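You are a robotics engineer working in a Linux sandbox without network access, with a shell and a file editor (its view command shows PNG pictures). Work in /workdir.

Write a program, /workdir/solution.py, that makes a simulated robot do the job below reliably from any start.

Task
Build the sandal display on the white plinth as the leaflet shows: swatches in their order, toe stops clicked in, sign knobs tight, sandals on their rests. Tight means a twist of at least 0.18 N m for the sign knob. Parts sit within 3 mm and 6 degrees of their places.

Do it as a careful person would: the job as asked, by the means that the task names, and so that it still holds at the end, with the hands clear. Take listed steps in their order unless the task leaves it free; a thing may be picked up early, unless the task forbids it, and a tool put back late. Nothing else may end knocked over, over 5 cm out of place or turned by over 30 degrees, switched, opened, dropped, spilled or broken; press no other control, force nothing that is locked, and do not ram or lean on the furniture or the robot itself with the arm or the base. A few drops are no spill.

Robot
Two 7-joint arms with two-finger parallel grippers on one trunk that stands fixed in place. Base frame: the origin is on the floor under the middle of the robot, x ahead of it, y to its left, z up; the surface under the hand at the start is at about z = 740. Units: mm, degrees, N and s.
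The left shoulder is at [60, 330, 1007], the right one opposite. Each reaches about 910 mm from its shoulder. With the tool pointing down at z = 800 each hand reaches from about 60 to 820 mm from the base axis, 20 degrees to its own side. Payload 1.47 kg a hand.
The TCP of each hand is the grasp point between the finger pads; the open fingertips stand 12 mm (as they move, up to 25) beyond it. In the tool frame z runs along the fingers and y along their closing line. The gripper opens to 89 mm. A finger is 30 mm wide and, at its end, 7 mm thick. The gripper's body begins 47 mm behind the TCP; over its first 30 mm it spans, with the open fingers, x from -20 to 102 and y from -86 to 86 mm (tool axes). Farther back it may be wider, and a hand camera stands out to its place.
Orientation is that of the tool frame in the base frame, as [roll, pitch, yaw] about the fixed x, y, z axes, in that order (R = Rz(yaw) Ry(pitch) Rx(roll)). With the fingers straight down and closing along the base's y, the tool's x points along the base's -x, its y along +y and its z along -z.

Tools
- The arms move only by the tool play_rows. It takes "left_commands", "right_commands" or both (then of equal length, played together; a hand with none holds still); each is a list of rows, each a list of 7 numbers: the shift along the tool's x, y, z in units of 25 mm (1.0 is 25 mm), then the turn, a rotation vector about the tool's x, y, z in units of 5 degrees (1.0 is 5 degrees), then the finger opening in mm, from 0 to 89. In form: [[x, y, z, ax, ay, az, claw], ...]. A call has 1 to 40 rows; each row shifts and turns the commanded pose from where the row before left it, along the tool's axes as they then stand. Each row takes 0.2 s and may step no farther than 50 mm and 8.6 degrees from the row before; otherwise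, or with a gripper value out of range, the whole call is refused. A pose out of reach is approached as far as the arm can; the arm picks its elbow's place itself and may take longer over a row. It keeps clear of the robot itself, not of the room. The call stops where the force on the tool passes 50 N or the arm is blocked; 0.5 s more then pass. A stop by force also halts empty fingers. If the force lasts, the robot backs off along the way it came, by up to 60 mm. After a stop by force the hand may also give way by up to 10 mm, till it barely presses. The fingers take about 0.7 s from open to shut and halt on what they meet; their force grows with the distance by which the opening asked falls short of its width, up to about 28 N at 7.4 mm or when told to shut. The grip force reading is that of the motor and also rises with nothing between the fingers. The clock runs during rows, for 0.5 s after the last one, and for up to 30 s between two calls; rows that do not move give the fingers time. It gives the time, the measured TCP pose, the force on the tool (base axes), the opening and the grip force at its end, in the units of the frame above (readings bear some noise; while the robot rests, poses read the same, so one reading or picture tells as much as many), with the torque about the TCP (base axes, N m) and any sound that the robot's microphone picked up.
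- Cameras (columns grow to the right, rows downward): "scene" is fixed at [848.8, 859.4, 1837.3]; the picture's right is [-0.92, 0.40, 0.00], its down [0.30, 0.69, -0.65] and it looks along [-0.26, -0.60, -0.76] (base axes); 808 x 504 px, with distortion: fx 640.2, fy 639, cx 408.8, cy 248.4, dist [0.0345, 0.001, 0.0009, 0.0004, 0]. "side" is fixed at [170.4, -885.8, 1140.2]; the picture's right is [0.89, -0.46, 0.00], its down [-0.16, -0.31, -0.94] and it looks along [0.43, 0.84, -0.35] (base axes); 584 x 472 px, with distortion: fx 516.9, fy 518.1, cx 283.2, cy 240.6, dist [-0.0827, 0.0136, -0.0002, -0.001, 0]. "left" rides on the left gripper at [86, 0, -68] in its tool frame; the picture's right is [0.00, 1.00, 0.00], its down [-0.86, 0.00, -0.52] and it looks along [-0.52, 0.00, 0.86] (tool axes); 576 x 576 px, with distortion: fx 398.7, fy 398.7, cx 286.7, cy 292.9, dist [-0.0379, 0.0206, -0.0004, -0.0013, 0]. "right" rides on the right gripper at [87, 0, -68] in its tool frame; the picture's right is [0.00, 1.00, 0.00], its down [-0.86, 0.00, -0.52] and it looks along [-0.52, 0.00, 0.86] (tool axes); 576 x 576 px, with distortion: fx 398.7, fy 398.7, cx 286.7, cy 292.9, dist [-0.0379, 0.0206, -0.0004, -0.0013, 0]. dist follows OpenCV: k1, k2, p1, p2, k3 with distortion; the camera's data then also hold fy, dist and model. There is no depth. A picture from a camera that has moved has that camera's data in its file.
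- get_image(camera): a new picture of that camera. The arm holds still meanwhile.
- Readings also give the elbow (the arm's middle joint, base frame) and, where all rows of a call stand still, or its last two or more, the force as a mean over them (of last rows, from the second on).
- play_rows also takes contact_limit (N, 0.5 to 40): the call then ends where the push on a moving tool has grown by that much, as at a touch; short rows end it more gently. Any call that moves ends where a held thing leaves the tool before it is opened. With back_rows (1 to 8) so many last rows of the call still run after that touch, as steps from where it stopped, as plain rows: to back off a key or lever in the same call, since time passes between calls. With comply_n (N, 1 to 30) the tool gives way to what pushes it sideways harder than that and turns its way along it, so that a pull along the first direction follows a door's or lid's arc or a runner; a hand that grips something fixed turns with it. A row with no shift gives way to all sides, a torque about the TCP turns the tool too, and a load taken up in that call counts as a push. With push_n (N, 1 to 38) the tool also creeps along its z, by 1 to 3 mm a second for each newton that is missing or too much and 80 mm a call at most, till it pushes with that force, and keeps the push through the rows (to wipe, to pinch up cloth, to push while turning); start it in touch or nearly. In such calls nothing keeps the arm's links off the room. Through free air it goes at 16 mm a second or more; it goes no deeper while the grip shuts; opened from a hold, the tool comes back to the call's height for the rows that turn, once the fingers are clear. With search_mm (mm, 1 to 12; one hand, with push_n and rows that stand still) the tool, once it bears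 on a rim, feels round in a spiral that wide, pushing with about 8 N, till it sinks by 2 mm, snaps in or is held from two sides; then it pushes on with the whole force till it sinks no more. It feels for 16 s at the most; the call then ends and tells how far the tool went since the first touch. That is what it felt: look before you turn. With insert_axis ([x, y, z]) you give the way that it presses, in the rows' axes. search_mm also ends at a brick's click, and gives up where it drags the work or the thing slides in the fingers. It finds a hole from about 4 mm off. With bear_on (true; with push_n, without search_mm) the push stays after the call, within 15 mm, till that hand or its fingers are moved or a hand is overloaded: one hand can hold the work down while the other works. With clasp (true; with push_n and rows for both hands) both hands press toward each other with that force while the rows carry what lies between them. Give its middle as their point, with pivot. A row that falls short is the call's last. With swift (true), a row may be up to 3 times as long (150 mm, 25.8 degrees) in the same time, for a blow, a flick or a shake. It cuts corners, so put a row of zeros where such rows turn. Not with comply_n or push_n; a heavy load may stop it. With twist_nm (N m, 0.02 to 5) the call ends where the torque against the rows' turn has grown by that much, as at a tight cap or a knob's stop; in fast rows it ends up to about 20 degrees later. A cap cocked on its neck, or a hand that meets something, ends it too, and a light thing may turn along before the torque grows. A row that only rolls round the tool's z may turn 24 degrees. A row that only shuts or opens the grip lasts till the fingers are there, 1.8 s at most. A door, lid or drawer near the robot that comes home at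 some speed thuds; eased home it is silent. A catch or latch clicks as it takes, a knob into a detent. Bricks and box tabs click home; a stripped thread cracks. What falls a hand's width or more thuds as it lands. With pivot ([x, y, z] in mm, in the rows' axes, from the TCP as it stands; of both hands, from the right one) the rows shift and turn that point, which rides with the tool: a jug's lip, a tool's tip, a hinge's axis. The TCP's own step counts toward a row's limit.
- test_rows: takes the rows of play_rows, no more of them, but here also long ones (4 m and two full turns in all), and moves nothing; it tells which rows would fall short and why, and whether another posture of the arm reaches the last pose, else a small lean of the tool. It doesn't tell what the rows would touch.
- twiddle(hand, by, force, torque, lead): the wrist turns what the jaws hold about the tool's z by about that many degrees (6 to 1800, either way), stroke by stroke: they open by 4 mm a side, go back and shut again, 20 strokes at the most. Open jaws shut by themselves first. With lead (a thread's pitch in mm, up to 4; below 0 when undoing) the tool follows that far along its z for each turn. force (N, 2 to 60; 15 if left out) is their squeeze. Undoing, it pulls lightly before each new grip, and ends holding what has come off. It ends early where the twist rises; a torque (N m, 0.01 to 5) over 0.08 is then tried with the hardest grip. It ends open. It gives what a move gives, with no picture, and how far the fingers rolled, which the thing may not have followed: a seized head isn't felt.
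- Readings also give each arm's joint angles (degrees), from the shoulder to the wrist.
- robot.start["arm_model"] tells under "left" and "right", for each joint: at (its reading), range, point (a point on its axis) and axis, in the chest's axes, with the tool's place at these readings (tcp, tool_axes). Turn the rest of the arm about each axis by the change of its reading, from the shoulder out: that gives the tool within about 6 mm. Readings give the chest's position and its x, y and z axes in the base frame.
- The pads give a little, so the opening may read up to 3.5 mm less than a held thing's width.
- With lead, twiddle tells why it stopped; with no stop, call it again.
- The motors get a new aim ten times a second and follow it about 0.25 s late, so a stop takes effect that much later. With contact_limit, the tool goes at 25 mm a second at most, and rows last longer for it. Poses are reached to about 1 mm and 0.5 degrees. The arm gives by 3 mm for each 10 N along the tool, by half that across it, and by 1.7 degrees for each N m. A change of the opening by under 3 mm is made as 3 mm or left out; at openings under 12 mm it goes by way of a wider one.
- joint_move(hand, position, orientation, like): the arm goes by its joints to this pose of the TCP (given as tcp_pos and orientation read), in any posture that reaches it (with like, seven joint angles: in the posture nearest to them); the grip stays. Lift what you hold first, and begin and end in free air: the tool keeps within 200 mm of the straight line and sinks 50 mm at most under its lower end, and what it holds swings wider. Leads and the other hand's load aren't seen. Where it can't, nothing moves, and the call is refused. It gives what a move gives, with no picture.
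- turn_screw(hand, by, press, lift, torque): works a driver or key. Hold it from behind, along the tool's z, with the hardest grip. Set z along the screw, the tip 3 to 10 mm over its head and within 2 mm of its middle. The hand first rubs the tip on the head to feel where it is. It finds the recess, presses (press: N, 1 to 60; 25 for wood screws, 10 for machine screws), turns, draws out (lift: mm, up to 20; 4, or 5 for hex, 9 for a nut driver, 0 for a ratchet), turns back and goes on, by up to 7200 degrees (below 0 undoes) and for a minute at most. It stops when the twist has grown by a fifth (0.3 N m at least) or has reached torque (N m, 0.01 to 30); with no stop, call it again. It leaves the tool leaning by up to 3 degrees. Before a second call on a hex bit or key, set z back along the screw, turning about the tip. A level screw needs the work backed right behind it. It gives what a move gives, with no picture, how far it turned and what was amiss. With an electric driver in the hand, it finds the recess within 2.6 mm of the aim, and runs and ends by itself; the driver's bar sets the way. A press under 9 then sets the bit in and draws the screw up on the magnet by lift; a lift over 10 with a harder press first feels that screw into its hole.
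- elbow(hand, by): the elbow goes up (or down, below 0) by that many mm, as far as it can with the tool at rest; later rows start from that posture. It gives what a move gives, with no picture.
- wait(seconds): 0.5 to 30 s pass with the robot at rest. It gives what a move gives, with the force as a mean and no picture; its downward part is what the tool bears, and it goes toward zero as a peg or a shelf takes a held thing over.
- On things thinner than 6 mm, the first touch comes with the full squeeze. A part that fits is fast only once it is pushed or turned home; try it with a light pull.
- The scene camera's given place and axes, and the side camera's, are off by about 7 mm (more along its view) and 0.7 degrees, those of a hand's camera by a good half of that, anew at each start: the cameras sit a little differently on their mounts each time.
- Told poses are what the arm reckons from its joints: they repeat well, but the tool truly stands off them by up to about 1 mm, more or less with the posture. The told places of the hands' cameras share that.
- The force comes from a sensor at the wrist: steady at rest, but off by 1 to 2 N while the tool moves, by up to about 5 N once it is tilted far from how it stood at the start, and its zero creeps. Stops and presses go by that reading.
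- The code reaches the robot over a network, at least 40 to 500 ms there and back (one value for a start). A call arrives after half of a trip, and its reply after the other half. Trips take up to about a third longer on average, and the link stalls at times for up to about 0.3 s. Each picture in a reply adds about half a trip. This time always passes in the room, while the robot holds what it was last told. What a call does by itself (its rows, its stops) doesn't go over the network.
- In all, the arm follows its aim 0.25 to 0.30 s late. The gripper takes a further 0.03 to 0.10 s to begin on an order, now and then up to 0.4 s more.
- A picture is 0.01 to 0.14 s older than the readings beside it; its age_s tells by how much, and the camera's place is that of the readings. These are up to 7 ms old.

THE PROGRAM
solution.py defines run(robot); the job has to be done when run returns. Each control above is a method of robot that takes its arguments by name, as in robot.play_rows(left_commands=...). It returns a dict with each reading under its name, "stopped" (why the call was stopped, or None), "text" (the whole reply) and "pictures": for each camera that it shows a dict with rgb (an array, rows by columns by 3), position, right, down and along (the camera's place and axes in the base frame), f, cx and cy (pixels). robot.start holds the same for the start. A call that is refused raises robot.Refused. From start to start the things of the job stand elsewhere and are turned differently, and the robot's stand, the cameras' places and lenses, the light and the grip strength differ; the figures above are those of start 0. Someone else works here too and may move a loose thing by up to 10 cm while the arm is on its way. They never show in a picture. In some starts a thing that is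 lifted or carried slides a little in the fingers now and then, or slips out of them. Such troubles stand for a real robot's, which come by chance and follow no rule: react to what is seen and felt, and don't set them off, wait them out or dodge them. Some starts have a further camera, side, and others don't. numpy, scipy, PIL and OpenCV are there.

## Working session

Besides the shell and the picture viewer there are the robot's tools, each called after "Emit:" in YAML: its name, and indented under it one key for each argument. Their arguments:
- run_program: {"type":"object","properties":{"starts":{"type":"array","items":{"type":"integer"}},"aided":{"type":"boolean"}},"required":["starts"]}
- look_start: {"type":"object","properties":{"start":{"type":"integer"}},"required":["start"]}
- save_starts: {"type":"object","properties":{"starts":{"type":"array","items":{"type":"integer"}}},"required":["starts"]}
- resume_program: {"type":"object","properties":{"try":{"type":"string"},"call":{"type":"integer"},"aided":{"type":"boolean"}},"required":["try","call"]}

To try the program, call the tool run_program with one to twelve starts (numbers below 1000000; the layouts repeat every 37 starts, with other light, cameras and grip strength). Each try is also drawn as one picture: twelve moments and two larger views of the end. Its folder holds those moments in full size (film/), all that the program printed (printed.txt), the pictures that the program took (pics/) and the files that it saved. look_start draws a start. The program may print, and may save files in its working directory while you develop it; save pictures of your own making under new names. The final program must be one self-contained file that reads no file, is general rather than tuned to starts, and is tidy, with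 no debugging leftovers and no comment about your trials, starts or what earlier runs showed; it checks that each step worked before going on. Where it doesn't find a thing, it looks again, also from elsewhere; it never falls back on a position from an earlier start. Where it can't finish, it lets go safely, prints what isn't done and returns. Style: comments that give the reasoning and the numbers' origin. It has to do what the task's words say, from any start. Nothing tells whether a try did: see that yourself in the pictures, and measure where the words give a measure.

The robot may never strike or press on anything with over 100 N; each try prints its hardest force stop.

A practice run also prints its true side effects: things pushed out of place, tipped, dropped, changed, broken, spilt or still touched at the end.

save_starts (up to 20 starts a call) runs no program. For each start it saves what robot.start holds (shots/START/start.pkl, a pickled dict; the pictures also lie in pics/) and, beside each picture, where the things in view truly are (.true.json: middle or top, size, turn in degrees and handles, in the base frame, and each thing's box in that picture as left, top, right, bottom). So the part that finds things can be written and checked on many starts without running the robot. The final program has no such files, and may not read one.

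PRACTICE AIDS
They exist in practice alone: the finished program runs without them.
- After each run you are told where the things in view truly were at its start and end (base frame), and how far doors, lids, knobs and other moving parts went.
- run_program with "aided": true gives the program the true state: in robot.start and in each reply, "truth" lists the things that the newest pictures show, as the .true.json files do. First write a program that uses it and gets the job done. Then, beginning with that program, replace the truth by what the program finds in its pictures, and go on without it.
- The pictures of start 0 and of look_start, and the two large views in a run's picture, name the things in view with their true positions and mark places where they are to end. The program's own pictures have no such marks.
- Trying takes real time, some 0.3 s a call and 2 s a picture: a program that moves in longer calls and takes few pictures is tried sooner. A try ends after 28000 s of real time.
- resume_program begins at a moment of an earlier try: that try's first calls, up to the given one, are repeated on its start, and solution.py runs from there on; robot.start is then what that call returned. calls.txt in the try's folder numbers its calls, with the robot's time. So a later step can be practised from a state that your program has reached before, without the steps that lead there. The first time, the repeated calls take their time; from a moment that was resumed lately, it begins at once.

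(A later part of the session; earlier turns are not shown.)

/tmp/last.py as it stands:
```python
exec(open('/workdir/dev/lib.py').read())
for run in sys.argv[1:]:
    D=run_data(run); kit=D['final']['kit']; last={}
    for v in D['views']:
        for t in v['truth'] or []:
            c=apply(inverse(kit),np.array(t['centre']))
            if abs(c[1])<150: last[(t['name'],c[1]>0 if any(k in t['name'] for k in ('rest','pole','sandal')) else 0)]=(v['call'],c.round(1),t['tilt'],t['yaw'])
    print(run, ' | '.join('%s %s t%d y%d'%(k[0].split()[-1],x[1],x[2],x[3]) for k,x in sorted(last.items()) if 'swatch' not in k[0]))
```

```bash
cd /workdir; python /tmp/last.py $(ls runs | grep ^038_); sed -n '/===== 18/,/===== 19/p' runs/038_start317/log.txt | cut -c1-200 | grep -v "stroke" | head -110
```

```text
038_start315 sandal [ -8.2 -51.2 137.6] t15 y-180 | sandal [ -6.3  49.7 107.4] t15 y-180 | sign [137.7   0.9 163.5] t0 y-90 | ticket [-133.2 -113.4   28.6] t0 y-90 | post [ -1.2 -50.3  52.6] t2 y90 | rest [-24.2 -50.3 104.5] t5 y-180 | rest [-23.3  49.7  74.4] t5 y-180 | post [-1.3 49.6 37.4] t2 y90 | pole [ 138.8 -118.2  102.7] t0 y87 | pole [138.7 117.8 102.4] t0 y87 | holder [-132.2 -114.5    5.6] t0 y90
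038_start317 sandal [ -6.6 -49.  137.2] t15 y-180 | sandal [ -5.8  50.  107.2] t15 y180 | sign [139.8   0.9 163.3] t0 y-89 | ticket [-132.  -113.    28.1] t0 y-90 | post [ -1.6 -50.   52.2] t2 y90 | rest [-23.6 -49.9 104.2] t6 y-180 | rest [-22.8  50.1  74.2] t5 y-180 | post [-0.8 50.  37.2] t2 y90 | pole [ 139.9 -118.1  102.3] t0 y88 | pole [139.7 117.9 102.3] t0 y89 | holder [-132.  -114.     5.1] t0 y-90
038_start318 sandal [ -8.8 -49.3 137.3] t15 y-180 | sandal [ -7.8  50.7 107.3] t15 y-180 | sign [138.3   0.7 163.1] t0 y-89 | ticket [-132.9 -114.2   28.4] t0 y-90 | post [ -1.9 -49.3  52.3] t2 y90 | rest [-24.8 -49.3 104.3] t5 y-180 | rest [-23.8  50.7  74.3] t5 y-180 | post [-1.8 50.8 37.3] t2 y90 | pole [ 138.2 -118.3  102.1] t0 y88 | pole [138.2 118.7 102.2] t0 y89 | holder [-132.9 -113.2    5.4] t0 y-90
038_start319 sandal [ -8.4 -49.2 137.3] t15 y-180 | sandal [ -7.4  48.8 107.2] t15 y-179 | sign [139.6   0.9 163.3] t0 y-90 | ticket [-132.3 -112.3   28.2] t1 y-90 | post [ -1.4 -50.2  52.3] t2 y90 | rest [-24.4 -49.2 104.3] t5 y-180 | rest [-23.4  50.8  74.2] t5 y-180 | post [-1.4 50.8 37.2] t2 y90 | pole [ 138.6 -118.1  102.3] t0 y88 | pole [138.5 117.9 102.3] t0 y87 | holder [-131.3 -113.3    5.2] t0 y90
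038_start320 sandal [ -7.4 -51.  137.3] t15 y-179 | sandal [ -6.4  50.  107.4] t15 y179 | sign [137.6   1.  163.3] t0 y-90 | ticket [-133.4 -114.1   28.4] t0 y-90 | post [ -1.4 -50.   52.3] t2 y90 | rest [-24.4 -50.1 104.3] t5 y180 | rest [-23.4  49.9  74.4] t5 y-180 | post [-1.4 50.  37.4] t2 y90 | pole [ 138.6 -118.   102.3] t0 y87 | pole [138.5 119.  102.3] t0 y88 | holder [-132.4 -114.1    5.4] t0 y-90
038_start321 sandal [ -8.  -49.2 137. ] t15 y-179 | sandal [ -7.   50.8 107. ] t15 y180 | sign [139.   -0.3 163.1] t0 y-90 | ticket [-131.9 -115.2   27.9] t0 y-90 | post [ -0.9 -50.2  52. ] t2 y90 | rest [-24.  -50.2 104. ] t6 y-180 | rest [-22.9  49.8  74. ] t5 y180 | post [-0.9 49.8 37. ] t2 y90 | pole [ 139.  -118.3  102.1] t0 y87 | pole [139.1 117.7 102.2] t0 y89 | holder [-131.9 -114.2    4.9] t0 y-90
038_start322 ticket [-133.1 -115.5   28.5] t7 y-90 | holder [-131.1 -114.6    5.5] t0 y-90
038_start323 sandal [ -7.1 -50.4 137.3] t15 y-179 | sandal [ -8.1  49.6 107.3] t15 y179 | sign [138.9   0.7 163.4] t0 y-90 | ticket [-132.  -114.5   28.2] t0 y-90 | post [ -1.  -50.4  52.3] t2 y90 | rest [-24.1 -50.4 104.3] t5 y-180 | rest [-23.1  49.6  74.3] t5 y-180 | post [-1.1 49.6 37.3] t2 y90 | pole [ 139.  -118.3  102.4] t0 y87 | pole [138.9 117.7 102.3] t0 y88 | holder [-131.  -114.5    5.2] t0 y-90
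038_start324 sandal [ -8.1 -48.9 137.2] t15 y-179 | sandal [ -7.1  49.  107. ] t15 y179 | sign [140.    0.1 163. ] t0 y-90 | ticket [-132.2 -115.1   28.4] t0 y-90 | post [ -1.2 -50.1  52.2] t2 y90 | rest [-24.1 -50.  104.2] t5 y-180 | rest [-23.1  50.   74.1] t5 y180 | post [-1.2 48.9 37. ] t2 y90 | pole [ 138.9 -119.   102.2] t0 y87 | pole [138.9 117.  101.8] t0 y88 | holder [-132.2 -114.1    5.4] t0 y90
 783 1431 ===== 18 right sign knob
 793 1450 rod 0.47 [  0.3  -0.5 205. ] [array([ 0.4, -0.1, -0.9]), array([ 0.1,  0.5, -0.9])] {err [-0.9 -0.3  0.2] tilt 0/0 yaw -2/90}
 799 1458 examine right sign knob [('right sign knob', 0.68, 3), ('right sign knob', 0.65, 4)]
 799 1458 located right sign knob (array([ -71.9, -392.9,   -5.6]), 3.4, -77.6, '')
 799 1458 miss right sign knob 405.8 -211.9 3.4 
 800 1458 plan right sign knob right 1.9 grip 27 [-8.2  0.  35.1] 5 open 43.0 headings -43 -47 way True
 803 1465 confirm right sign knob 0.61 247.43 [0.5 0.2 0. ] [ 0.3 -0.   0.1]
 806 1471 gripped right sign knob 27.6 27 
 807 1473   load 0.1
 810 1477 in hand right sign knob 0.38 0.41 273 sunk -0.9 -0.9  
 815 1485   touch 9.3 of 8.5 [ 0.1 -0.5  9.3] [-0.5  1.4  0.5]
 820 1492   touch 9.6 of 8.5 [1.4 0.3 9.6] [-0.3  1.3  0.8]
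 825 1499   touch 9.5 of 8.5 [0.7 1.8 9.5] [-0.7  1.4  0.6]
 829 1504   touch 9.4 of 8.5 [-1.   0.6  9.4] [-0.4  1.3  0.6]
 833 1510   touch 9.6 of 8.5 [-0.7 -0.6  9.6] [-0.6  1.   0.5]
 838 1517   touch 8.1 of 8.5 [ 1.1 -1.4  8.1] [-0.5  1.2 -0.1]
 843 1524   touch 9.5 of 8.5 [2.3 0.2 9.5] [-0.8  1.1  0.7]
 846 1528   touch 9.6 of 8.5 [2.1 1.6 9.6] [-0.5  1.3  1.1]
 851 1535   touch 9.7 of 8.5 [1.4 3.1 9.7] [-0.3  1.4  0.7]
 856 1542   touch 9.6 of 8.5 [-0.4  2.4  9.6] [-0.3  0.9  0.6]
 861 1549   touch 9.5 of 8.5 [-2.   1.8  9.5] [-0.5  1.4  0.4]
 866 1556   touch 9.3 of 8.5 [-2.4  0.5  9.3] [-0.5  1.3  0.3]
 871 1563   touch 9.5 of 8.5 [-1.6 -1.   9.5] [-0.7  1.   0.7]
 874 1567   touch 9.2 of 8.5 [ 0.1 -2.5  9.2] [-0.4  1.3  0.6]
 877 1571   touch 9.1 of 8.5 [ 0.8 -1.8  9.1] [-0.6  1.3  0.5]
 882 1578   touch 9.5 of 8.5 [ 2.4 -1.9  9.5] [-0.4  1.1  0.7]
 887 1585   touch 9.4 of 8.5 [3.7 0.1 9.4] [-0.5  1.1  0.8]
 892 1592   touch 9.7 of 8.5 [4.1 1.1 9.7] [-0.4  1.   0.7]
 897 1599   touch 9.6 of 8.5 [2.9 3.2 9.6] [-0.4  1.5  1. ]
 902 1606   touch 9.8 of 8.5 [1.7 4.1 9.8] [-0.5  1.6  0.4]
 907 1612   touch 9.7 of 8.5 [0.6 3.1 9.7] [-0.3  1.1  0.5]
 911 1618   touch 9.6 of 8.5 [-1.4  3.1  9.6] [-0.3  1.1  0.4]
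 916 1625   touch 9.4 of 8.5 [-3.5  2.2  9.4] [-0.5  1.1  0.5]
 919 1629   touch 9.4 of 8.5 [-3.4  1.3  9.4] [-0.4  1.4  0.5]
 924 1636   touch 9.3 of 8.5 [-2.8 -0.4  9.3] [-0.2  1.2  0.6]
 929 1643   touch 9.2 of 8.5 [-2.4 -1.6  9.2] [-0.3  0.9  0.4]
 934 1650   touch 9.1 of 8.5 [-2.4 -3.3  9.1] [-0.2  1.3  0.8]
 939 1656   touch 9.4 of 8.5 [ 0.2 -4.   9.4] [-0.2  1.2  0.7]
 944 1663   touch 9.3 of 8.5 [ 0.9 -4.1  9.3] [-0.4  1.2  0.4]
 947 1668   touch 9.6 of 8.5 [ 3.1 -2.8  9.6] [-0.5  1.2  0.2]
 952 1674   touch 9.6 of 8.5 [ 3.8 -1.   9.6] [-0.2  1.3  0.5]
 957 1681   touch 9.5 of 8.5 [ 5.3 -0.2  9.5] [-0.4  1.5  0.7]
 962 1688   touch 9.5 of 8.5 [6.  1.7 9.5] [-0.3  1.3  0.4]
 967 1694   touch 9.5 of 8.5 [4.1 3.3 9.5] [-0.3  1.1  0.9]
 972 1701   touch 9.5 of 8.5 [2.7 4.4 9.5] [-0.3  1.3  0.5]
 975 1705   touch 9.6 of 8.5 [2.  4.9 9.6] [-0.5  1.3  0.6]
 980 1712   touch 9.8 of 8.5 [-0.2  4.9  9.8] [-0.3  1.2  0.3]
 983 1717   touch 9.8 of 8.5 [-1.2  4.9  9.8] [-0.3  1.3  0.1]
 988 1724   touch 9.6 of 8.5 [-2.2  4.8  9.6] [-0.5  1.4  0.6]
 993 1730   touch 9.6 of 8.5 [-4.1  3.3  9.6] [-0.5  1.1  0.5]
 997 1736   touch 9.5 of 8.5 [-4.8  2.   9.5] [-0.4  1.1  0.6]
1002 1743   touch 9.4 of 8.5 [-4.4  0.   9.4] [-0.6  1.3  0.6]
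1006 1749   touch 9.1 of 8.5 [-4.7 -1.5  9.1] [-0.5  1.1  0.7]
1009 1753   touch 9.4 of 8.5 [-4.3 -2.9  9.4] [-0.4  1.1  0.9]
1014 1760   touch 9.3 of 8.5 [-3.5 -4.4  9.3] [-0.1  1.4  0.4]
1019 1766   touch 9.4 of 8.5 [-1.5 -5.4  9.4] [-0.2  1.4  0.9]
1024 1773   touch 9.1 of 8.5 [ 0.9 -5.4  9.1] [-0.2  1.   0.4]
1029 1780   touch 9.4 of 8.5 [ 1.8 -4.6  9.4] [-0.4  1.3  0.4]
1033 1786   touch 9.2 of 8.5 [ 3.5 -3.8  9.2] [-0.5  1.1  0.5]
1038 1793   touch 9.4 of 8.5 [ 3.7 -3.2  9.4] [-0.4  1.1  0.4]
1041 1797   touch 9.5 of 8.5 [ 5.1 -1.7  9.5] [-0.1  1.   0.5]
1043 1798 in hand right sign knob 0.47 0.5 267 sunk 0.2 -1.2  
1046 1805   touch 2.6 of 8.5 [-0.1 -0.1  2.6] [-1.   0.4 -1.5]
1047 1806   seated 1.4 [ 0.8 -0.3  1.4] [-1.   0.4  3.8]
1050 1811 confirm right sign knob 0.71 280.19 [0.8 0.9 0.1] [-0.2  0.1  0. ]
1050 1811 miss right sign knob 1.2 0.1 0.2 
1055 1820 confirm right sign knob 0.69 280.25 [ 0.1  0.  -0. ] [ 0.  -0.   0.1]
1101 1967     > play_rows stopped in row 30 (right hand): the torque grew by the amount asked; the commanded pose is now the measured one []
1120 1999   ease 317 [4, 9, 12, 11, 14, 12, 8, 12, 12, 14, 13, 20, 21, 23, 23, 19, 19, 18, 15]
1128 2013   ease 8 [4, 9, 12, 11, 14, 12, 8, 12, 12, 14, 13, 20, 21, 23, 23, 19, 19, 18, 15, 29, 25]
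1131 2018 ===== 19 left sandal
```

```bash
cd /workdir; grep -n "TROUBLE\|=====\|plinth\|untwist" runs/038_start317/log.txt | cut -c1-200; cat src/f_parts.py
```

```text
1:   0    0 ===== 0 finding the plinth and the parts, and reading the leaflet
16:  90  178 ===== 1 swatch 1 of 5
30: 115  216 ===== 2 swatch 2 of 5
45: 137  252 ===== 3 swatch 3 of 5
59: 162  292 ===== 4 swatch 4 of 5
64: 170  328 untwist right [  92.   27. -148.  117.   14.   87.   17.] 0 -5.0
65: 170  328 untwist right [  92.   27. -148.  117.   14.   87.   17.] 20 40.0
96: 244  459 ===== 5 swatch 5 of 5
110: 267  497 ===== 6 ticket holder
127: 296  560 ===== 7 ticket
143: 329  616 ===== 8 left post
157: 352  660 ===== 9 right post
171: 374  702 ===== 10 left shoe rest
183: 395  735 ===== 11 right shoe rest
194: 415  766 ===== 12 left toe stop
201: 426  784 TROUBLE the left arm did not get there: stopped in row 10 (left hand): the held thing left the tool; the commanded pose is now the measured one
202: 434  794 plinth 0.78 [-0.7 -2.  -0. ] 0.47
230: 509  921 ===== 13 right toe stop
249: 562 1013 ===== 14 left sign pole
250: 568 1020 plinth 0.79 [ 0.4 -0.1 -0. ] -0.03
266: 611 1087 ===== 15 right sign pole
267: 617 1096 plinth 0.77 [ 0.1 -0.2 -0. ] -0.01
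283: 663 1168 ===== 16 sign
297: 691 1215 ===== 17 left sign knob
322: 783 1431 ===== 18 right sign knob
401:1131 2018 ===== 19 left sandal
404:1149 2047 plinth 0.73 [-0.1  0.  -0. ] -0.0
419:1180 2108 ===== 20 right sandal
433:1207 2153 ===== 21 seeing that no jolt has tipped the ticket

# ----------------------------------------------------------------------------------------------
# The parts: how each can lie, how it can be gripped, and how it is found.
# ----------------------------------------------------------------------------------------------


class Grip:
    """A tool pose in a part's frame, the width between the pads, and a cost in seconds.

    A rough grip does not hold the part square, so it serves only to fetch it, as it lies, to a better place."""

    def __init__(self, tool, width, cost, rough=False):
        self.tool, self.width, self.cost, self.rough = tool, width, cost, rough


def grips(width, patch, tips, angles, frame=np.eye(4), cost=0.0):
    """Grips that close along a frame's y on a patch, given by its half width along x and its range along z.

    tips are the x and the z that the middle of the fingertips' edge may have. At angle 0 the
    fingers come down the frame's z. Only what lies 2 mm inside the pads' rim counts as held."""
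    x, z = np.meshgrid(np.linspace(-patch[0], patch[0], 9), np.linspace(*patch[1], 25))
    points, out = np.c_[x.ravel(), np.zeros(x.size), z.ravel()], []
    for turn, x, z in itertools.product(angles, *tips):
        axes = tool_axes(0, turn)
        across, _, along = ((points - (x, 0, z)) @ axes).T
        share = np.mean((np.abs(across) < 13) & (along < -2) & (along > -36))
        if share > 0.11:
            tool = frame @ pose((x, 0, z) - fingertip(width) * axes[:, 2], axes)
            out.append(Grip(tool, width, cost + 0.08 * abs(turn) + 0.15 * abs(x) + 3 * max(0.45 / share - 1, 0) ** 2))
    return out


def both_ways(width, patch, tips, angles, frame, cost=0.0):
    """The same grips with the camera on either side."""
    return [grip for turn in (0, 180)
            for grip in grips(width, patch, tips, angles, frame @ pose(R=spin(Z * turn)), cost)]


def clear_grips(holds, shape):
    """Those of some equally wide grips to which the hand can come without running into the part itself."""
    tools, hand = np.array([grip.tool for grip in holds]), hand_boxes(holds[0].width + 6)
    gaps = np.min([clearance(moved(hand, backed(tools, mm)), shape.boxes) for mm in (0, 20)], axis=0)
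    return [grip for grip, gap in zip(holds, gaps) if gap > 0.5]


def flipped(shape, turn):
    """The motion that turns a part about the middle of its main box."""
    return turned(np.eye(4), spin(turn), shape.boxes[0, 0])


class Part:
    def __init__(self, name, shape, colour, holds, lies, turns=1, doubles=(), proof=0.38):
        """lies are the turns that lay it down from upright. It is alike in so many turns about
        its z (24 stands for a round part), and nearly alike when turned into one of its doubles.
        It counts as seen where the pictures bear out the share proof of its edges."""
        self.name, self.shape, self.colour, self.turns, self.proof = name, shape, colour, turns, proof
        holds = [grip for width in {grip.width for grip in holds}
                 for grip in clear_grips([grip for grip in holds if grip.width == width], shape)]
        self.grips, self.rough_grips = ([grip for grip in holds if grip.rough == rough] for rough in (False, True))
        self.lies = [spin(turn) for turn in lies]
        self.doubles = [flipped(shape, turn) for turn in doubles]
        self.stands = shape.size.max() < 60 and shape.size.min() > 19      # by itself, on a flat top
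        self.straight = shape.boxes[0, 1].max() > 25                       # has long, straight edges
        self.play = (1.5, 1.5, 0.1, 0.1, 0.1, 1)       # how far it may be shifted and turned in its seat
        self.pose = None
        self.sure = False                      # whether it has been seen there from close by
        self.missed = 0                        # how often the last look before a grip has not shown it
        self.lost_at = None                    # where to begin a search
        self.seats = []                        # poses that it may have slid back into when it fell

    def boxes(self):
        return moved(self.shape.boxes, self.pose)

    def middle(self):
        return apply(self.pose, self.shape.middle)

    def alike(self):
        return pose(R=spin(np.arange(self.turns)[:, None] * Z * 360 / self.turns))

    def miss(self, target):
        """How far it is from a pose: mm at its middle, and degrees."""
        off = np.linalg.norm(self.middle() - apply(target, self.shape.middle))
        if self.turns == 24:
            return off, angle(self.pose[:3, 2], target[:3, 2])
        return off, np.linalg.norm(spin_of((inverse(self.pose) @ target @ self.alike())[:, :3, :3]), axis=1).min()

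    def tilt(self):
        return angle(self.pose[:3, 2], Z)

    def lose(self, at, seats=()):
        self.pose, self.sure, self.lost_at, self.seats = None, False, at, list(seats)

    def evidence(self, T, views, obstacles):
        """Pixels of edge that speak for a pose, less those that are missing.

        Each view is fitted by itself, so that the cameras' own small errors do not count."""
        total = 0.0
        for view in views:
            own = fit(self.shape, T, [view], obstacles, (2, 2, 2, 4, 4, 4), (4, 3, 2, 2))[0]
            match = Match(self.shape, own, view, grown(obstacles, -0.8), 2)
            total += match.support(width=0.7) - 0.35 * match.length.sum()
            if self.name == 'sign':
                total += 500 * lettering(own, view, obstacles)
        return total


def lettering(T, view, obstacles):
    """Correlation of the sign's face with the ink of its words, which both faces bear alike.

    The digits tell how much ink the line of words has in each of 80 columns, 2.5 mm apart."""
    ink = np.array(list('16545627844326645652002863237524736857620155563773353666459636664694496443795862'), float)
    face = np.sign(apply(inverse(T), view.eye)[0])
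    y, z = np.meshgrid(np.linspace(-98.75, 98.75, len(ink)) * face, np.arange(20, 37, 2))
    points = apply(T, np.stack([np.full(y.shape, 7 * face), y, z], -1))
    shown = view.shows(points[4], obstacles)
    if shown.sum() < 40 or abs(unit(view.eye - points[4, 40]) @ T[:3, 0]) < 0.3:
        return 0.0
    return np.corrcoef(view.sample(view.picture(), view.project(points))[..., 0].mean(0)[shown], ink[shown])[0, 1]


UP, OVER = (0, 0, 0), (0, 180, 0)
ACROSS = pose(R=spin(Z * 90))
SLANTS = (0, 10, -10, 20, -20, 30, -30, 38, -38, 45, -45, 55, -55)
ALL_ROUND = SLANTS + (180,) + tuple(way * turn for turn in (5, 15, 70, 90, 102, 112, 125, 135, 145) for way in (1, -1))
OFF_CENTRE = (0, 6, -6, 10.5, -10.5)


def rolled(diameter, top):
    """Rough grips for a round part so close to a pole that the hand must lean past it sideways.

    The lower fingertip meets its side 8 mm up, clear of the floor, and the other pad its upper rim."""
    holds = []
    for roll, lean, x in itertools.product((10, -10, 15, -15, 20, -20), (0, 5, -5, 10, -10, 20, -20), OFF_CENTRE):
        axes = tool_axes(0, lean, roll)
        lower = axes[:, 1] * -np.sign(axes[2, 1])
        width = diameter * abs(lower[1]) - (top - 8) * lower[2]
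        tips = (x, np.sign(lower[1]) * diameter / 2, 8) - lower * width / 2
        holds.append(Grip(pose(tips - fingertip(width) * axes[:, 2], axes), round(2 * width) / 2,
                          10 + 0.3 * abs(roll) + 0.15 * abs(x), rough=True))
    return holds


def askew(shape, leans):
    """Rough grips for a round part that lies close to something: the pads take it at any angle to its axis."""
    radius, holds = shape.size[0] / 2, []
    for turn, lean in itertools.product((20, -20, 40, -40, 65, -65, 90), leans):
        frame = pose(shape.middle, spin(Y * -90) @ spin(Z * turn))
        width = np.ceil(np.ptp(apply(inverse(frame), shape.vertices)[:, 1]) + 0.5)
        tips = (0, 7, -7), np.add((2, 4.5), 15 * abs(np.sin(np.radians(lean))) - radius)
        holds += both_ways(width, (6, (-radius / 2, radius / 2)), tips, (lean,), frame, 12)
    return [Grip(grip.tool, grip.width, grip.cost, rough=True) for grip in holds]


def swatch(colour):
    shape, side = swatch_shape(colour), (0, (1.3, 19.5))
    holds = grips(26, side, (OFF_CENTRE, (6, 10, 12.7, 14.5)), ALL_ROUND)
    holds += rolled(26, 19.5) + askew(shape, (0, 20, -20, 38, -38))
    return Part(f'{colour} swatch', shape, colour, holds, [UP, (0, 27, 0), (0, 90, 0)], 24, [OVER])


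def holder():
    patch, tips = (12, (0, 26)), (OFF_CENTRE, (6, 10.5, 13, 17))
    holds = grips(24, patch, tips, ALL_ROUND, ACROSS) + grips(50, patch, tips, ALL_ROUND, cost=1.5)
    holds += [grip for turn in (0, 180) for grip in both_ways(
        26, (13, (-12, 12)), ((0,), (-8, -3)), SLANTS[:9], pose((0, 0, 13), spin(Z * turn) @ spin(Y * 90)) @ ACROSS, 6)]
    return Part('ticket holder', holder_shape(), 'black', holds, [UP, (0, 90, 0), (90, 0, 0)], 2,
                [(0, 90, 0), (0, 180, 0), (0, 270, 0)])


def ticket():
    holds = both_ways(2, (13, (28, 42)), ((0,), (26,)), SLANTS[:7], ACROSS)
    return Part('ticket', ticket_shape(), 'yellow', holds, [(0, 90, 0)])


def from_the_floor(width, patch, heights, angles):
    """Grips for a bar that lies on its side: the fingertips' lower corner stops 2 mm short of the floor."""
    return [grip for turn, side in itertools.product(angles, (1, -1)) for grip in grips(
        width, patch, ((side * (width / 2 - 2 - 15 * abs(np.cos(np.radians(turn)))),), heights), (side * turn,))]


def crosswise(width, heights):
    return [grip for z in heights for grip in from_the_floor(width, (width / 2, (z - 10, z + 10)), (z,), (90, 78, 102))]


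def post(name, height):
    patch = (8, (height - 20, height))
    holds = grips(16, patch, ((0, 5, -5), (height - 20, height - 14)), SLANTS)
    holds += from_the_floor(16, patch, (height - 20, height - 14), (45, 55, 65, 72))
    holds += crosswise(16, (5, height / 2, height - 5))
    return Part(name, post_shape(height), None, holds, [(0, 90, 0)], 4, [OVER])


def rest(name):
    """It is taken across its plate; on its side by the plate's faces, and on its back by the boss."""
    holds = [grip for x, cost in ((7, 0), (-20, 2), (30, 2), (-55, 8), (62, 8)) for grip in both_ways(
        54, (13, (-8, 0)), ((0,), (-11,)), SLANTS[:9], pose((x, 0, rest_top(x))), cost)]
    for x, roll in itertools.product((-80, -40, 40, 75), (90, -90)):
        frame = pose((x, 0, rest_top(x) - 4), spin(Y * -REST_SLOPE) @ spin(X * roll))
        holds += both_ways(8, (13, (10, 27)), ((0,), (6,)), SLANTS[:7], frame, 12)
    for frame in (pose(R=spin(OVER)), pose(R=spin(OVER)) @ ACROSS):
        holds += both_ways(31, (13, (-14, 0)), ((0,), (-12,)), SLANTS[:7], frame, 12)
    return Part(name, rest_shape(), 'brown', holds, [(0, -1, 0), (0, 20, 0), (90, 0, 0), (-90, 0, 0), (0, 189, 0)])


def stop(name):
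    side = (0, (0, 20))
    holds = grips(12.7, side, ((0, 3, -3, 6, -6), (7, 11, 13)), SLANTS) + askew(stop_shape(), (0,))
    holds += from_the_floor(12.7, side, (0, 2, 4, 6, 9, 14, 17), (38, 45, 55, 65, 78, 90))
    return Part(name, stop_shape(), 'brass', holds, [(0, 90, 0)], 24, [OVER], proof=0.46)


def pole(name):
    holds = [grip for z, cost in ((110, 0), (85, 2), (60, 6)) for grip in grips(
        12, (6, (z, z + 20)), ((0, 3, -3, 6, -6), (z,)), SLANTS[5:] + (65, -65), cost=cost)]
    holds += [grip for z in (110, 85) for grip in from_the_floor(12, (6, (z + 4, z + 20)), (z,), (45, 55, 65))]
    return Part(name, pole_shape(), None, holds + crosswise(12, (10, 40, 70, 100, 124)), [(0, 90, 0)], 4, [OVER])


def sign():
    """It is taken by its faces, or by its long edges where it lies flat."""
    holds = []
    for y in (0, 25, -25, 50, -50, 75, -75):
        holds += grips(14, (13, (34, 56)), ((0,), (32, 38, 44)), SLANTS + (50, -50, 62, -62), pose((0, y, 0)) @ ACROSS,
                       (y / 30) ** 2)
        holds += both_ways(56, (13, (-7, 7)), ((0,), (-4, 0)), SLANTS[:9], pose((0, y, 28), spin(Y * 90)) @ ACROSS,
                           15 + (y / 30) ** 2)
    return Part('sign', sign_shape(), 'teal', holds, [UP, (0, 90, 0)], 2, [OVER])


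def knob(name):
    rim = (0, (6, 20))
    holds = grips(27, rim, (OFF_CENTRE, (6.5, 10, 13)), ALL_ROUND)
    holds += rolled(27, 20) + askew(knob_shape(), (0, 20, -20, 38, -38))
    return Part(name, knob_shape(), 'black', holds, [UP, (0, 45, 0), (0, 90, 0), OVER], 24, proof=0.27)


def sandal(name, side):
    holds = both_ways(51, (13, (0, 14)), ((0,), (3, 7)), SLANTS[:9], sandal_waist(side))
    return Part(name, sandal_shape(side), 'tan', holds, [UP])


def guesses(part, views, kit, area, count, heights):
    """Resting poses, at these heights over the table, whose footprints cover the part's colour in the views."""
    cell = 3.0
    x, y = np.meshgrid(np.arange(*area[0], cell), np.arange(*area[1], cell), indexing='ij')
    floor, found = floor_height(x, y), []
    compact = part.shape.size.max() < 60
    for lie, height in itertools.product(part.lies, heights):
        body = (corners(part.shape.boxes).reshape(-1, 3) - part.shape.middle) @ lie.T
        points = apply(kit, np.stack([x, y, floor + height - body[:, 2].min()], -1))
        votes, seen = np.zeros(x.shape, np.float32), np.full(x.shape, 0.3, np.float32)
        for view in views:
            shown = view.shows(points.reshape(-1, 3)).reshape(x.shape)
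            votes += view.sample(view.colour(part.colour), view.project(points)) * shown
            seen += shown
        votes /= seen
        for yaw in range(0, 360 // part.turns if abs(lie[2, 2]) > 0.999 else 360, 45 if compact else 10):
            reach = int(np.linalg.norm(body[:, :2], axis=1).max() / cell) + 5
            outline = (body @ spin(Z * yaw).T)[:, 1::-1] / cell + reach
            inside = np.zeros((2 * reach + 1,) * 2, np.uint8)
            cv2.fillConvexPoly(inside, cv2.convexHull(outline.round().astype(np.int32)), 1)
            around = cv2.dilate(inside, np.ones((7, 7))) - inside
            kernel = inside / inside.sum() - 0.6 * around / around.sum()
            score = cv2.filter2D(votes, -1, kernel, borderType=cv2.BORDER_CONSTANT)
            for _ in range(count):
                i, j = np.unravel_index(score.argmax(), score.shape)
                at_middle = pose(points[i, j], kit[:3, :3] @ spin(Z * yaw) @ lie)
                found.append((score[i, j], at_middle @ pose(-part.shape.middle)))
                score[np.hypot(x - x[i, j], y - y[i, j]) < 28] = 0
    found.sort(key=lambda entry: -entry[0])
    return [T for score, T in found[:(250 if compact else 14) * count] if score > max(0.1, 0.35 * found[0][0])]


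def straight_edges(views, colour, shortest, longest):
    """The two ends of each straight edge in space that at least three of the views agree on."""
    finder, rays, found = cv2.createLineSegmentDetector(), [], [np.zeros((0, 2, 3))]
    for view in views:
        images = [view.rgb[..., 0], view.rgb[..., 2]] + ([view.colour(colour) * 90] if colour else [])
        ends = [finder.detect(image.astype(np.uint8))[0] for image in images]
        ends = np.vstack([lines for lines in ends if lines is not None]).reshape(-1, 2, 2)
        ends = ends[(np.linalg.norm(ends[:, 0] - ends[:, 1], axis=1) > 18)
                    & (view.sample(view.news, np.linspace(ends[:, 0], ends[:, 1], 9)).mean(0) > 0.5)]
        rays.append(view.rays(ends).reshape(-1, 2, 3))

    def overlap(ends, view, segments):
        """How much of each edge and each segment coincide along the segment, as the view has them."""
        toward = unit(ends - view.eye) - segments[:, None, 0]
        along = segments[:, 1] - segments[:, 0]
        shares = (toward * along[:, None]).sum(-1) / (along ** 2).sum(1)[:, None]
        low, high = shares.min(-1), shares.max(-1)
        return (np.minimum(high, 1) - np.maximum(low, 0)) / (np.maximum(high, 1) - np.minimum(low, 0))

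    planes = [unit(np.cross(ends[:, 0], ends[:, 1])) for ends in rays]
    for a, b in itertools.combinations(range(len(views)), 2):
        depth = ((views[b].eye - views[a].eye) @ planes[b].T)[:, None] / np.einsum('nek,mk->nme', rays[a], planes[b])
        ends = views[a].eye + depth[..., None] * rays[a][:, None]
        length = np.linalg.norm(ends[..., 0, :] - ends[..., 1, :], axis=-1)
        ends = ends[(length > shortest) & (length < longest) & (depth.min(-1) > 60) & (depth.max(-1) < 800)
                    & (np.abs(planes[a] @ planes[b].T) < 0.99) & (overlap(ends, views[b], rays[b]) > 0.45)]
        agreed = np.zeros(len(ends), bool)
        for c in set(range(len(views))) - {a, b}:
            off = np.abs(unit(ends - views[c].eye) @ planes[c].T).max(1) * views[c].focal[0]
            agreed |= ((off < 6) & (overlap(ends[:, None], views[c], rays[c]) > 0.25)).any(1)
        found.append(ends[agreed])
    return np.vstack(found)


def poses_on_edges(part, views, kit, area):
    """Poses, however tilted, that lay a long edge of the part's main box on a straight edge in the views."""
    middle, half, *axes = part.shape.boxes[0]
    frame = pose(middle, np.roll(axes, 2 - half.argmax(), axis=0).T)           # its z runs along the long edges
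    across, length = np.roll(half, 2 - half.argmax())[:2], 2 * half.max()
    edges = straight_edges(views, part.colour, 0.35 * length, 1.15 * length)
    x, y, z = apply(inverse(kit), edges.mean(1)).T
    edges = edges[(x > area[0][0]) & (x < area[0][1]) & (y > area[1][0]) & (y < area[1][1]) & (z < 200)]
    along = np.vstack([edges[:, 1] - edges[:, 0], edges[:, 0] - edges[:, 1]])
    level = unit(np.cross(Z, along) + 1e-6 * Y)
    lines = pose(np.tile(edges.mean(1), (2, 1)), np.stack([np.cross(level, unit(along)), level, unit(along)], -1))
    spare = np.maximum(length - np.linalg.norm(along, axis=1), 0)[:, None] / 2 * Z
    return np.concatenate([lines @ pose(R=spin(Z * roll)) @ pose((*(across * corner), 0) + end * spare) @ inverse(frame)
                           for roll in range(0, 360 // part.turns, 30) for end in (1, -1)
                           for corner in itertools.product((1, -1), repeat=2)])


def poses_on_end(kit, area):
    """A bar that drops foot first may stay standing anywhere."""
    x, y, yaw = np.mgrid[area[0][0]:area[0][1]:4, area[1][0]:area[1][1]:4, 0:90:30].reshape(3, -1)
    return kit @ pose(np.c_[x, y, floor_height(x, y)], spin(yaw[:, None] * Z))


def likeliest(part, poses, views, obstacles):
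    """Of many poses, a few distinct ones whose edges run most like the pictures' edges there."""
    shape, score = part.shape, np.zeros(len(poses))
    points, steps = (values[shape.sharp][::max(1, shape.sharp.sum() // 70)] for values in (shape.points, shape.steps))
    for view in views:
        blue = np.log(view.picture()[..., 2] + 20)
        gx, gy = cv2.Sobel(blue, -1, 1, 0), cv2.Sobel(blue, -1, 0, 1)
        # Directions at twice their angle, so that an edge counts alike whichever side is the brighter.
        grain = np.dstack([gy * gy - gx * gx, -2 * gx * gy]) / (np.hypot(gx, gy) + 0.3)[..., None] ** 2
        grain = cv2.GaussianBlur(grain, (0, 0), 2) * (view.news * view.open)[..., None]
        grain[[0, -1]] = grain[:, [0, -1]] = 0
        for at in range(0, len(poses), 3000):
            some = poses[at:at + 3000]
            here, ahead, inner = (view.project(p @ np.swapaxes(some[:, :3, :3], 1, 2) + some[:, None, :3, 3])
                                  for p in (points, points + steps, 0.7 * points + 0.3 * shape.middle))
            u, v = np.moveaxis(unit(ahead - here), -1, 0)
            score[at:at + 3000] += (view.sample(grain, here) * np.dstack([u * u - v * v, 2 * u * v])).sum(2).mean(1)
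            if part.colour:
                score[at:at + 3000] += 0.5 * view.sample(view.colour(part.colour), inner).mean(1)
    poses, kept = poses[np.argsort(-score)[:6000]], []
    poses = poses[clearance(moved(grown(shape.boxes, -4), poses), obstacles, 1) > 0]
    while len(poses) and len(kept) < 45:
        kept.append(poses[0])
        apart = (poses - poses[0])[:, :3] @ np.c_[shape.vertices, np.ones(len(shape.vertices))].T
        poses = poses[np.abs(apart).max((1, 2)) > 7]
    return kept


def sightings(part, views, kit, obstacles, area, count, fallen=False):
    """Distinct places where the part may be, as (share of its edges found, pose), the best first.

    A fallen part may lean on anything; that search needs discounted views."""
    def fitted(T, reaches):
        point = apply(T, part.shape.middle)
        near = sorted((view for view in views if view.shows(point[None])[0]),
                      key=lambda view: np.linalg.norm(view.eye - point))[:4]
        if not near:
            return 0.0, T
        scale = max(1.0, 350 / np.linalg.norm(near[0].eye - point))
        T, share, length = fit(part.shape, T, near, obstacles, ANY_POSE if fallen else (20, 20, 3, 12, 12, 20),
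                               (scale * reaches[0],) + reaches)
        # Little of an outline proves little, and nothing stands in the table or hangs in the air.
        low = apply(inverse(kit) @ T, part.shape.vertices)
        over = (low[:, 2] - floor_height(low[:, 0], low[:, 1])).min()
        share *= min(1.0, length / 200) * ramp(over, -12, -3) * (1.0 if fallen else ramp(over, 45, 25))
        if fallen:
            share *= ramp(clearance(moved(part.shape.boxes, T)[None], obstacles)[0], 14, 6)
            share *= ramp(np.mean([view.shows(apply(T, part.shape.points)).mean() for view in near]), 0.3, 0.7)
        return share, T

    def distinct(entries, each):
        kept = []
        for share, T in sorted(entries, key=lambda entry: -entry[0]):
            point = apply(T, part.shape.middle)
            there = sum(np.linalg.norm(apply(other, part.shape.middle) - point) < 15 for _, other in kept)
            if share > 0.15 and there < each:
                kept.append((share, T))
        return kept

    poses = guesses(part, views, kit, area, count, (0, 18, 36) if fallen else (0,)) if part.colour else []
    if fallen and part.straight:
        poses += likeliest(part, poses_on_edges(part, views, kit, area), views, obstacles)
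        if not part.colour:
            poses += likeliest(part, poses_on_end(kit, area), views, obstacles)[:15]
    rough = distinct([fitted(T, (7, 3)) for T in poses], 4)
    # It may also stand tilted, with one side on the board's edge.
    tilted = [shifted(turned(T, spin(tilt), apply(T, part.shape.middle)), 4 * Z)
              for _, T in rough[:4 * count] for tilt in ring(18, 0, count=4)]
    rough = distinct(rough + [fitted(T, (7, 3)) for T in tilted], 4)
    return distinct([fitted(T, (3, 2, 2)) for _, T in rough[:6 * count]], 1)
```

```bash
cd /workdir; sed -n '/===== 4/,/===== 5/p' runs/038_start317/log.txt | cut -c1-220; sed -n '/===== 8/,/===== 13/p' runs/038_start317/log.txt | cut -c1-200
```

```text
 162  292 ===== 4 swatch 4 of 5
 168  303 examine black swatch [('black swatch', 0.63, 91), ('black swatch', 0.61, 91), ('right sign knob', 0.3, 48)]
 168  303 doubles [135.  86.]
 168  303 located black swatch (array([ -77.9, -466.4,  -12. ]), 90.9, -89.2, '{err [-0.3  0.7 -0.1] tilt 91/90 yaw -89/-179}')
 168  303 miss black swatch 589.0 -16.0 90.9 {err [-0.3  0.7 -0.1] tilt 91/90 yaw -89/-179}
 170  328 untwist right [  92.   27. -148.  117.   14.   87.   17.] 0 -5.0
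 170  328 untwist right [  92.   27. -148.  117.   14.   87.   17.] 20 40.0
 176  336 plan black swatch right 5.5 grip 26 [-20.7   0.   20.5] 55 open 42.0 headings -51 -42 way True
 180  344 confirm black swatch 0.66 231.94 [0.5 0.4 0.2] [-0.1  0.   0.3]
 184  352 gripped black swatch 25.6 26 {err [0.2 1.1 0. ] tilt 91/90 yaw 92/-179}
 185  353   load 0.0
 188  358 in hand black swatch 0.76 0.81 180 sunk -0.2 -1.4 {err [-0.7  1.2  0.1] tilt 90/89 yaw 54/174} {err [0.2 1.2 0.3] tilt 91/89 yaw 90/174}
 190  363   touch -4.8 of 0.0 [-0.1 -0.3 -4.8] [0.2 0.4 0. ]
 190  363   seated -4.8 [-0.1 -0.3 -4.8] [0.2 0.4 0. ]
 198  374 examine black swatch [('black swatch', 0.73, 90), ('ticket holder', 0.2, 120), ('black swatch', 0.71, 90), ('right sign knob', 0.38, 56)]
 198  374 doubles [166. 114.]
 198  374 located black swatch (array([-26.7,  -1.4,  14.2]), 89.5, 89.8, '{err [ 0.1 -0.3  1.1] tilt 90/90 yaw 90/0}')
 198  374 miss black swatch 134.8 10.2 89.5 {err [ 0.1 -0.3  1.1] tilt 90/90 yaw 90/0}
 199  374 plan black swatch right 12.0 grip 26 [17.9  0.  30.6] 45 open 42.0 headings 158 115 way True
 205  398 confirm black swatch 0.62 230.67 [-0.4 -1.  -0.1] [0.3 0.  0.1]
 209  406 gripped black swatch 26.0 26 {err [-0.3 -1.3  0.9] tilt 90/90 yaw 87/0}
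 210  407   load 0.4
 216  418 in hand black swatch 0.63 0.63 160 sunk -0.1 -0.1 {err [-2.  -0.1  1.2] tilt 0/2 yaw -180/176} {err [-2.  -0.   1.3] tilt 0/2 yaw -180/176}
 221  425   touch 1.6 of 0.0 [0.7 0.1 1.6] [-0.2  0.6  0.3]
 221  425   slid by touch 1.63
 221  425   seated 0.0 [0.7 0.1 0. ] [-0.2  0.6  0.3]
 224  429 confirm black swatch 0.58 229.14 [2.  0.1 0.7] [ 0.1  0.1 -0. ]
 224  429 miss black swatch 66.4 8.7 0.1 {err [-0.2  0.1  0.6] tilt 0/0 yaw 180/176}
 225  429 plan black swatch right 1.7 grip 26 [ 0.  0. 38.] 0 open 42.0 headings 180 180 way True
 228  435 confirm black swatch 0.75 228.37 [0.5 0.1 0. ] [ 0.  -0.2 -0. ]
 231  442 gripped black swatch 26.0 26 {err [0.2 0.2 0.6] tilt 0/0 yaw 180/176}
 232  443   load -0.1
 235  446 in hand black swatch 0.53 0.53 198 sunk -0.1 -0.3 {err [ 0.1 -1.1 -0. ] tilt 0/0 yaw 180/176} {err [ 0.1 -0.8  0.1] tilt 0/0 yaw 180/176}
 240  454   touch 1.9 of 8.0 [ 0.2 -0.1  1.9] [-0.1  0.2  0. ]
 241  456   seated 0.9 [0.2 0.1 0.9] [0.1 0.2 0.2]
 244  459 confirm black swatch 0.7 138.54 [0.2 0.4 0.1] [-0.   0.1  0.1]
 244  459 miss black swatch 0.5 0.1 0.1 {err [ 0.1 -0.   0. ] tilt 0/0 yaw -180/176}
 244  459 ===== 5 swatch 5 of 5
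 329  616 ===== 8 left post
 329  616 miss short post 360.8 -14.0 0.0 {err [0.  0.1 0.3] tilt 0/0 yaw -0/90}
 332  621 plan short post left 8.1 grip 16 [15.6  0.  61. ] 38 open 32.0 headings 59 41 way True
 335  627 confirm short post 0.73 349.44 [-0.2 -0.4  0.2] [0.1 0.5 0.2]
 338  633 gripped short post 16.0 16 {err [ 0.1 -0.3  0.5] tilt 1/0 yaw 90/90}
 339  635   load 0.5
 342  640 in hand short post 0.67 0.8 414 sunk -0.6 -3.0 {err [ 0.5 -0.  -0.6] tilt 0/1 yaw 90/90} {err [ 0.1 -0.1 -0. ] tilt 3/1 yaw 90/90}
 347  648   touch 22.3 of 22.5 [ 0.3  0.8 22.3] [0.3 0.3 0.2]
 348  650   give 22.0 [ 1.3  0.2 22. ]
 349  657     > play_rows stopped in row 4 (left hand): it sank and bears again, or is held from two sides; the commanded pose is now the measured one ['the left tool went since the first touch: [-2.1
 349  657   search 0.1 [-0.9 -3.1  0.1]
 349  657   seated 0.1 [-0.9 -3.1  0.1] [ 0.6  0.1 -0.5]
 352  660 confirm short post 0.74 361.6 [-0.5 -1.3  0.4] [ 0.1 -0.6  0.4]
 352  660 miss short post 1.7 0.4 0.6 {err [0.  0.7 0.7] tilt 1/0 yaw 90/90}
 352  660 ===== 9 right post
 352  660 miss long post 360.8 -14.0 0.0 {err [-0.4  0.1  0.3] tilt 0/0 yaw -0/90}
 353  660 plan long post left 6.6 grip 16 [23.4  0.  85.6] 55 open 32.0 headings 43 19 way True
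 356  667 confirm long post 0.79 427.13 [ 0.4 -0.4  0.1] [-0.  -0.4 -0.6]
 360  674 gripped long post 16.0 16 {err [-0.4 -0.3  0.4] tilt 0/0 yaw 89/90}
 361  676   load 0.6
 364  681 in hand long post 0.62 0.64 581 sunk -0.8 1.1 {err [0.7 0.3 0.1] tilt 0/1 yaw 90/91} {err [0.3 0.3 0.9] tilt 1/1 yaw 90/91}
 369  689   touch 21.9 of 22.5 [-0.2  0.5 21.9] [0.7 0.3 0.3]
 370  690   give 21.8 [ 1.1  0.2 21.8]
 371  698     > play_rows stopped in row 4 (left hand): it sank and bears again, or is held from two sides; the commanded pose is now the measured one ['the left tool went since the first touch: [-1.0
 371  698   search 0.0 [ 0.1 -3.2  0. ]
 371  698   seated 0.0 [ 0.1 -3.2  0. ] [ 0.2 -0.3  0.3]
 374  702 confirm long post 0.79 339.2 [ 2.2  0.1 -0.2] [ 0.1 -1.2 -0.7]
 374  702 miss long post 1.2 -0.2 1.2 {err [0.9 2.1 0.1] tilt 1/0 yaw 89/90}
 374  702 ===== 10 left shoe rest
 374  702 miss left shoe rest 281.3 -58.7 1.5 {err [0.7 0.1 0.3] tilt 3/4 yaw -0/180}
 375  702 plan left shoe rest left 1.1 grip 54 [ 7.   0.  38.4] 0 open 70.0 headings 0 0 way True
 379  709 confirm left shoe rest 0.8 1214.61 [0.2 0.2 0.3] [ 0.1 -0.   0. ]
 381  714 gripped left shoe rest 54.0 54 {err [0.9 0.2 0.5] tilt 4/4 yaw -0/180}
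 382  716   load 0.2
 385  720 in hand left shoe rest 0.71 0.71 1145 sunk 0.3 -0.1 {err [0.8 1.  1. ] tilt 0/1 yaw 0/180} {err [0.7 0.6 0.7] tilt 0/1 yaw -0/180}
 390  728   touch 17.2 of 18 [ 0.6 -1.1 17.2] [-0.3 -0.1  0.6]
 391  729   give 10.1 [ 0.1 -0.3 10.1]
 392  731   seated 0.7 [ 0.6 -1.5  0.7] [-0.8 -0.6  0.7]
 395  735 confirm left shoe rest 0.8 1123.88 [-1.3 -1.9 -0.4] [-0.1  0.3  0.4]
 395  735 miss left shoe rest 2.3 -0.2 0.5 {err [1.2 0.1 0.8] tilt 5/5 yaw 0/-180}
 395  735 ===== 11 right shoe rest
 395  735 miss right shoe rest 289.1 -88.7 1.5 {err [0.4 0.1 0.2] tilt 3/4 yaw -0/180}
 396  735 plan right shoe rest left 2.8 grip 54 [-4.1  0.  35.5] 30 open 70.0 headings 26 28 way True
 399  740 confirm right shoe rest 0.82 1244.41 [ 0.3 -0.1  0.1] [ 0.  -0.2  0. ]
 402  747 gripped right shoe rest 54.0 54 {err [ 0.6 -0.   0.2] tilt 4/4 yaw -0/180}
 403  748   load 0.6
 406  752 in hand right shoe rest 0.8 0.8 971 sunk -0.4 -0.2 {err [0.3 0.7 1. ] tilt 0/0 yaw -0/180} {err [0.4 0.2 1.3] tilt 0/0 yaw -0/180}
 411  760   touch 13.0 of 18 [-0.3 -0.6 13. ] [-0.3 -0.2 -0.6]
 412  762   seated 0.1 [-0.1 -0.9  0.1] [-0.1 -0.2  0.5]
 415  766 confirm right shoe rest 0.9 1218.4 [-1.9 -1.4 -0.3] [-0.1  0.4  0.5]
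 415  766 miss right shoe rest 2.3 -0.2 0.6 {err [0.7 0.6 0.8] tilt 5/5 yaw 0/-180}
 415  766 ===== 12 left toe stop
 415  766 miss left toe stop 377.6 -45.0 4.7 
 416  766 plan left toe stop left 0.5 grip 12.7 [ 0.   0.  32.4] 0 open 28.7 headings 30 34 way True
 420  774 confirm left toe stop 0.8 160.0 [-0.4  0.1  0.1] [ 0.2 -0.3  0. ]
 423  780 gripped left toe stop 12.8 12.7 
 424  781   load 0.4
 426  784     > play_rows stopped in row 10 (left hand): the held thing left the tool; the commanded pose is now the measured one ['heard: thud']
 426  784 TROUBLE the left arm did not get there: stopped in row 10 (left hand): the held thing left the tool; the commanded pose is now the measured one
 434  794 plinth 0.78 [-0.7 -2.  -0. ] 0.47
 443  808 search left toe stop [(0.77, array([-96., 346.,  -9.])), (0.41, array([-85., 337.,  -0.])), (0.24, array([-129.,   46.,   62.])), (0.19, array([-117.,  124.,   22.]))]
 449  818 examine left toe stop [('left toe stop', 0.79, 90), ('left toe stop', 0.77, 90)]
 449  818 doubles [147.  31.]
 449  818 located left toe stop (array([-95.4, 346.2,  -8.8]), 89.8, 106.0, '')
 449  818 miss left toe stop 308.5 -68.1 91.0 
 450  818 plan left toe stop left 24.6 grip 12.7 [-21.   0.  17.] 90 open 28.7 headings -74 -218 way True
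 451  818     test_rows: left : row 19, 20, 21 (row 19: joint 7 at its end (1 is at the shoulder); short by 18.0 mm and 16.0 degrees; another posture of t
 454  825 confirm left toe stop 0.76 192.97 [ 0.   0.1 -0.1] [-0.3 -0.1  0. ]
 456  830 gripped left toe stop 12.8 12.7 
 457  831   load 0.2
 458  831     test_rows: left : row 16, 17 (row 16: joint 7 at its end (1 is at the shoulder); short by 18.0 mm and 15.0 degrees; another posture of the a
 463  844     > elbow  ['left hand out of reach, approached as far as the arm can: row 1']
 465  846 in hand left toe stop 0.65 0.66 113 sunk 0.7 -0.5  
 465  846 confirm left shoe rest 0.84 577.22 [0.2 1.5 0. ] [-0.  -0.  -0.4]
 470  852   toe 0.84 [ 0.   0.1 -0.2]
 471  855   touch -0.1 of 4.5 [ 0.3  0.1 -0. ] [ 0.3 -1.4  1. ]
 472  855   toe 0.81 [ 0.5  0.1 -3.2]
 477  862   touch -0.7 of 4.5 [ 0.8  0.1 -0.6] [-0.2 -1.2  0.3]
 478  862   toe 0.83 [ 0.1  0.  -0.4]
 478  862   seated -0.7 [ 0.8  0.1 -0.6] [-0.2 -1.2  0.3]
 481  866 confirm left toe stop 0.65 170.84 [-1.8 -0.7 -0.3] [0.1 0.3 0.1]
 481  866 miss left toe stop 1.9 -0.3 0.3 
 500  905     > play_rows  ['heard: snap']
 500  905   press [13.3 12.7] [array([ 0.4, -1. , -4.8]), array([-0.3,  1.1,  1.1])] 1 0.0
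 509  921 confirm left shoe rest 0.88 759.85 [0.4 0.5 0.1] [ 0.  -0.4 -0. ]
 509  921 askew -0.0 {err [0.7 0.1 0.8] tilt 5/5 yaw 0/-180}
 509  921 miss left shoe rest 0.8 -0.2 0.1 {err [0.7 0.1 0.8] tilt 5/5 yaw 0/-180}
 509  921 ===== 13 right toe stop
```

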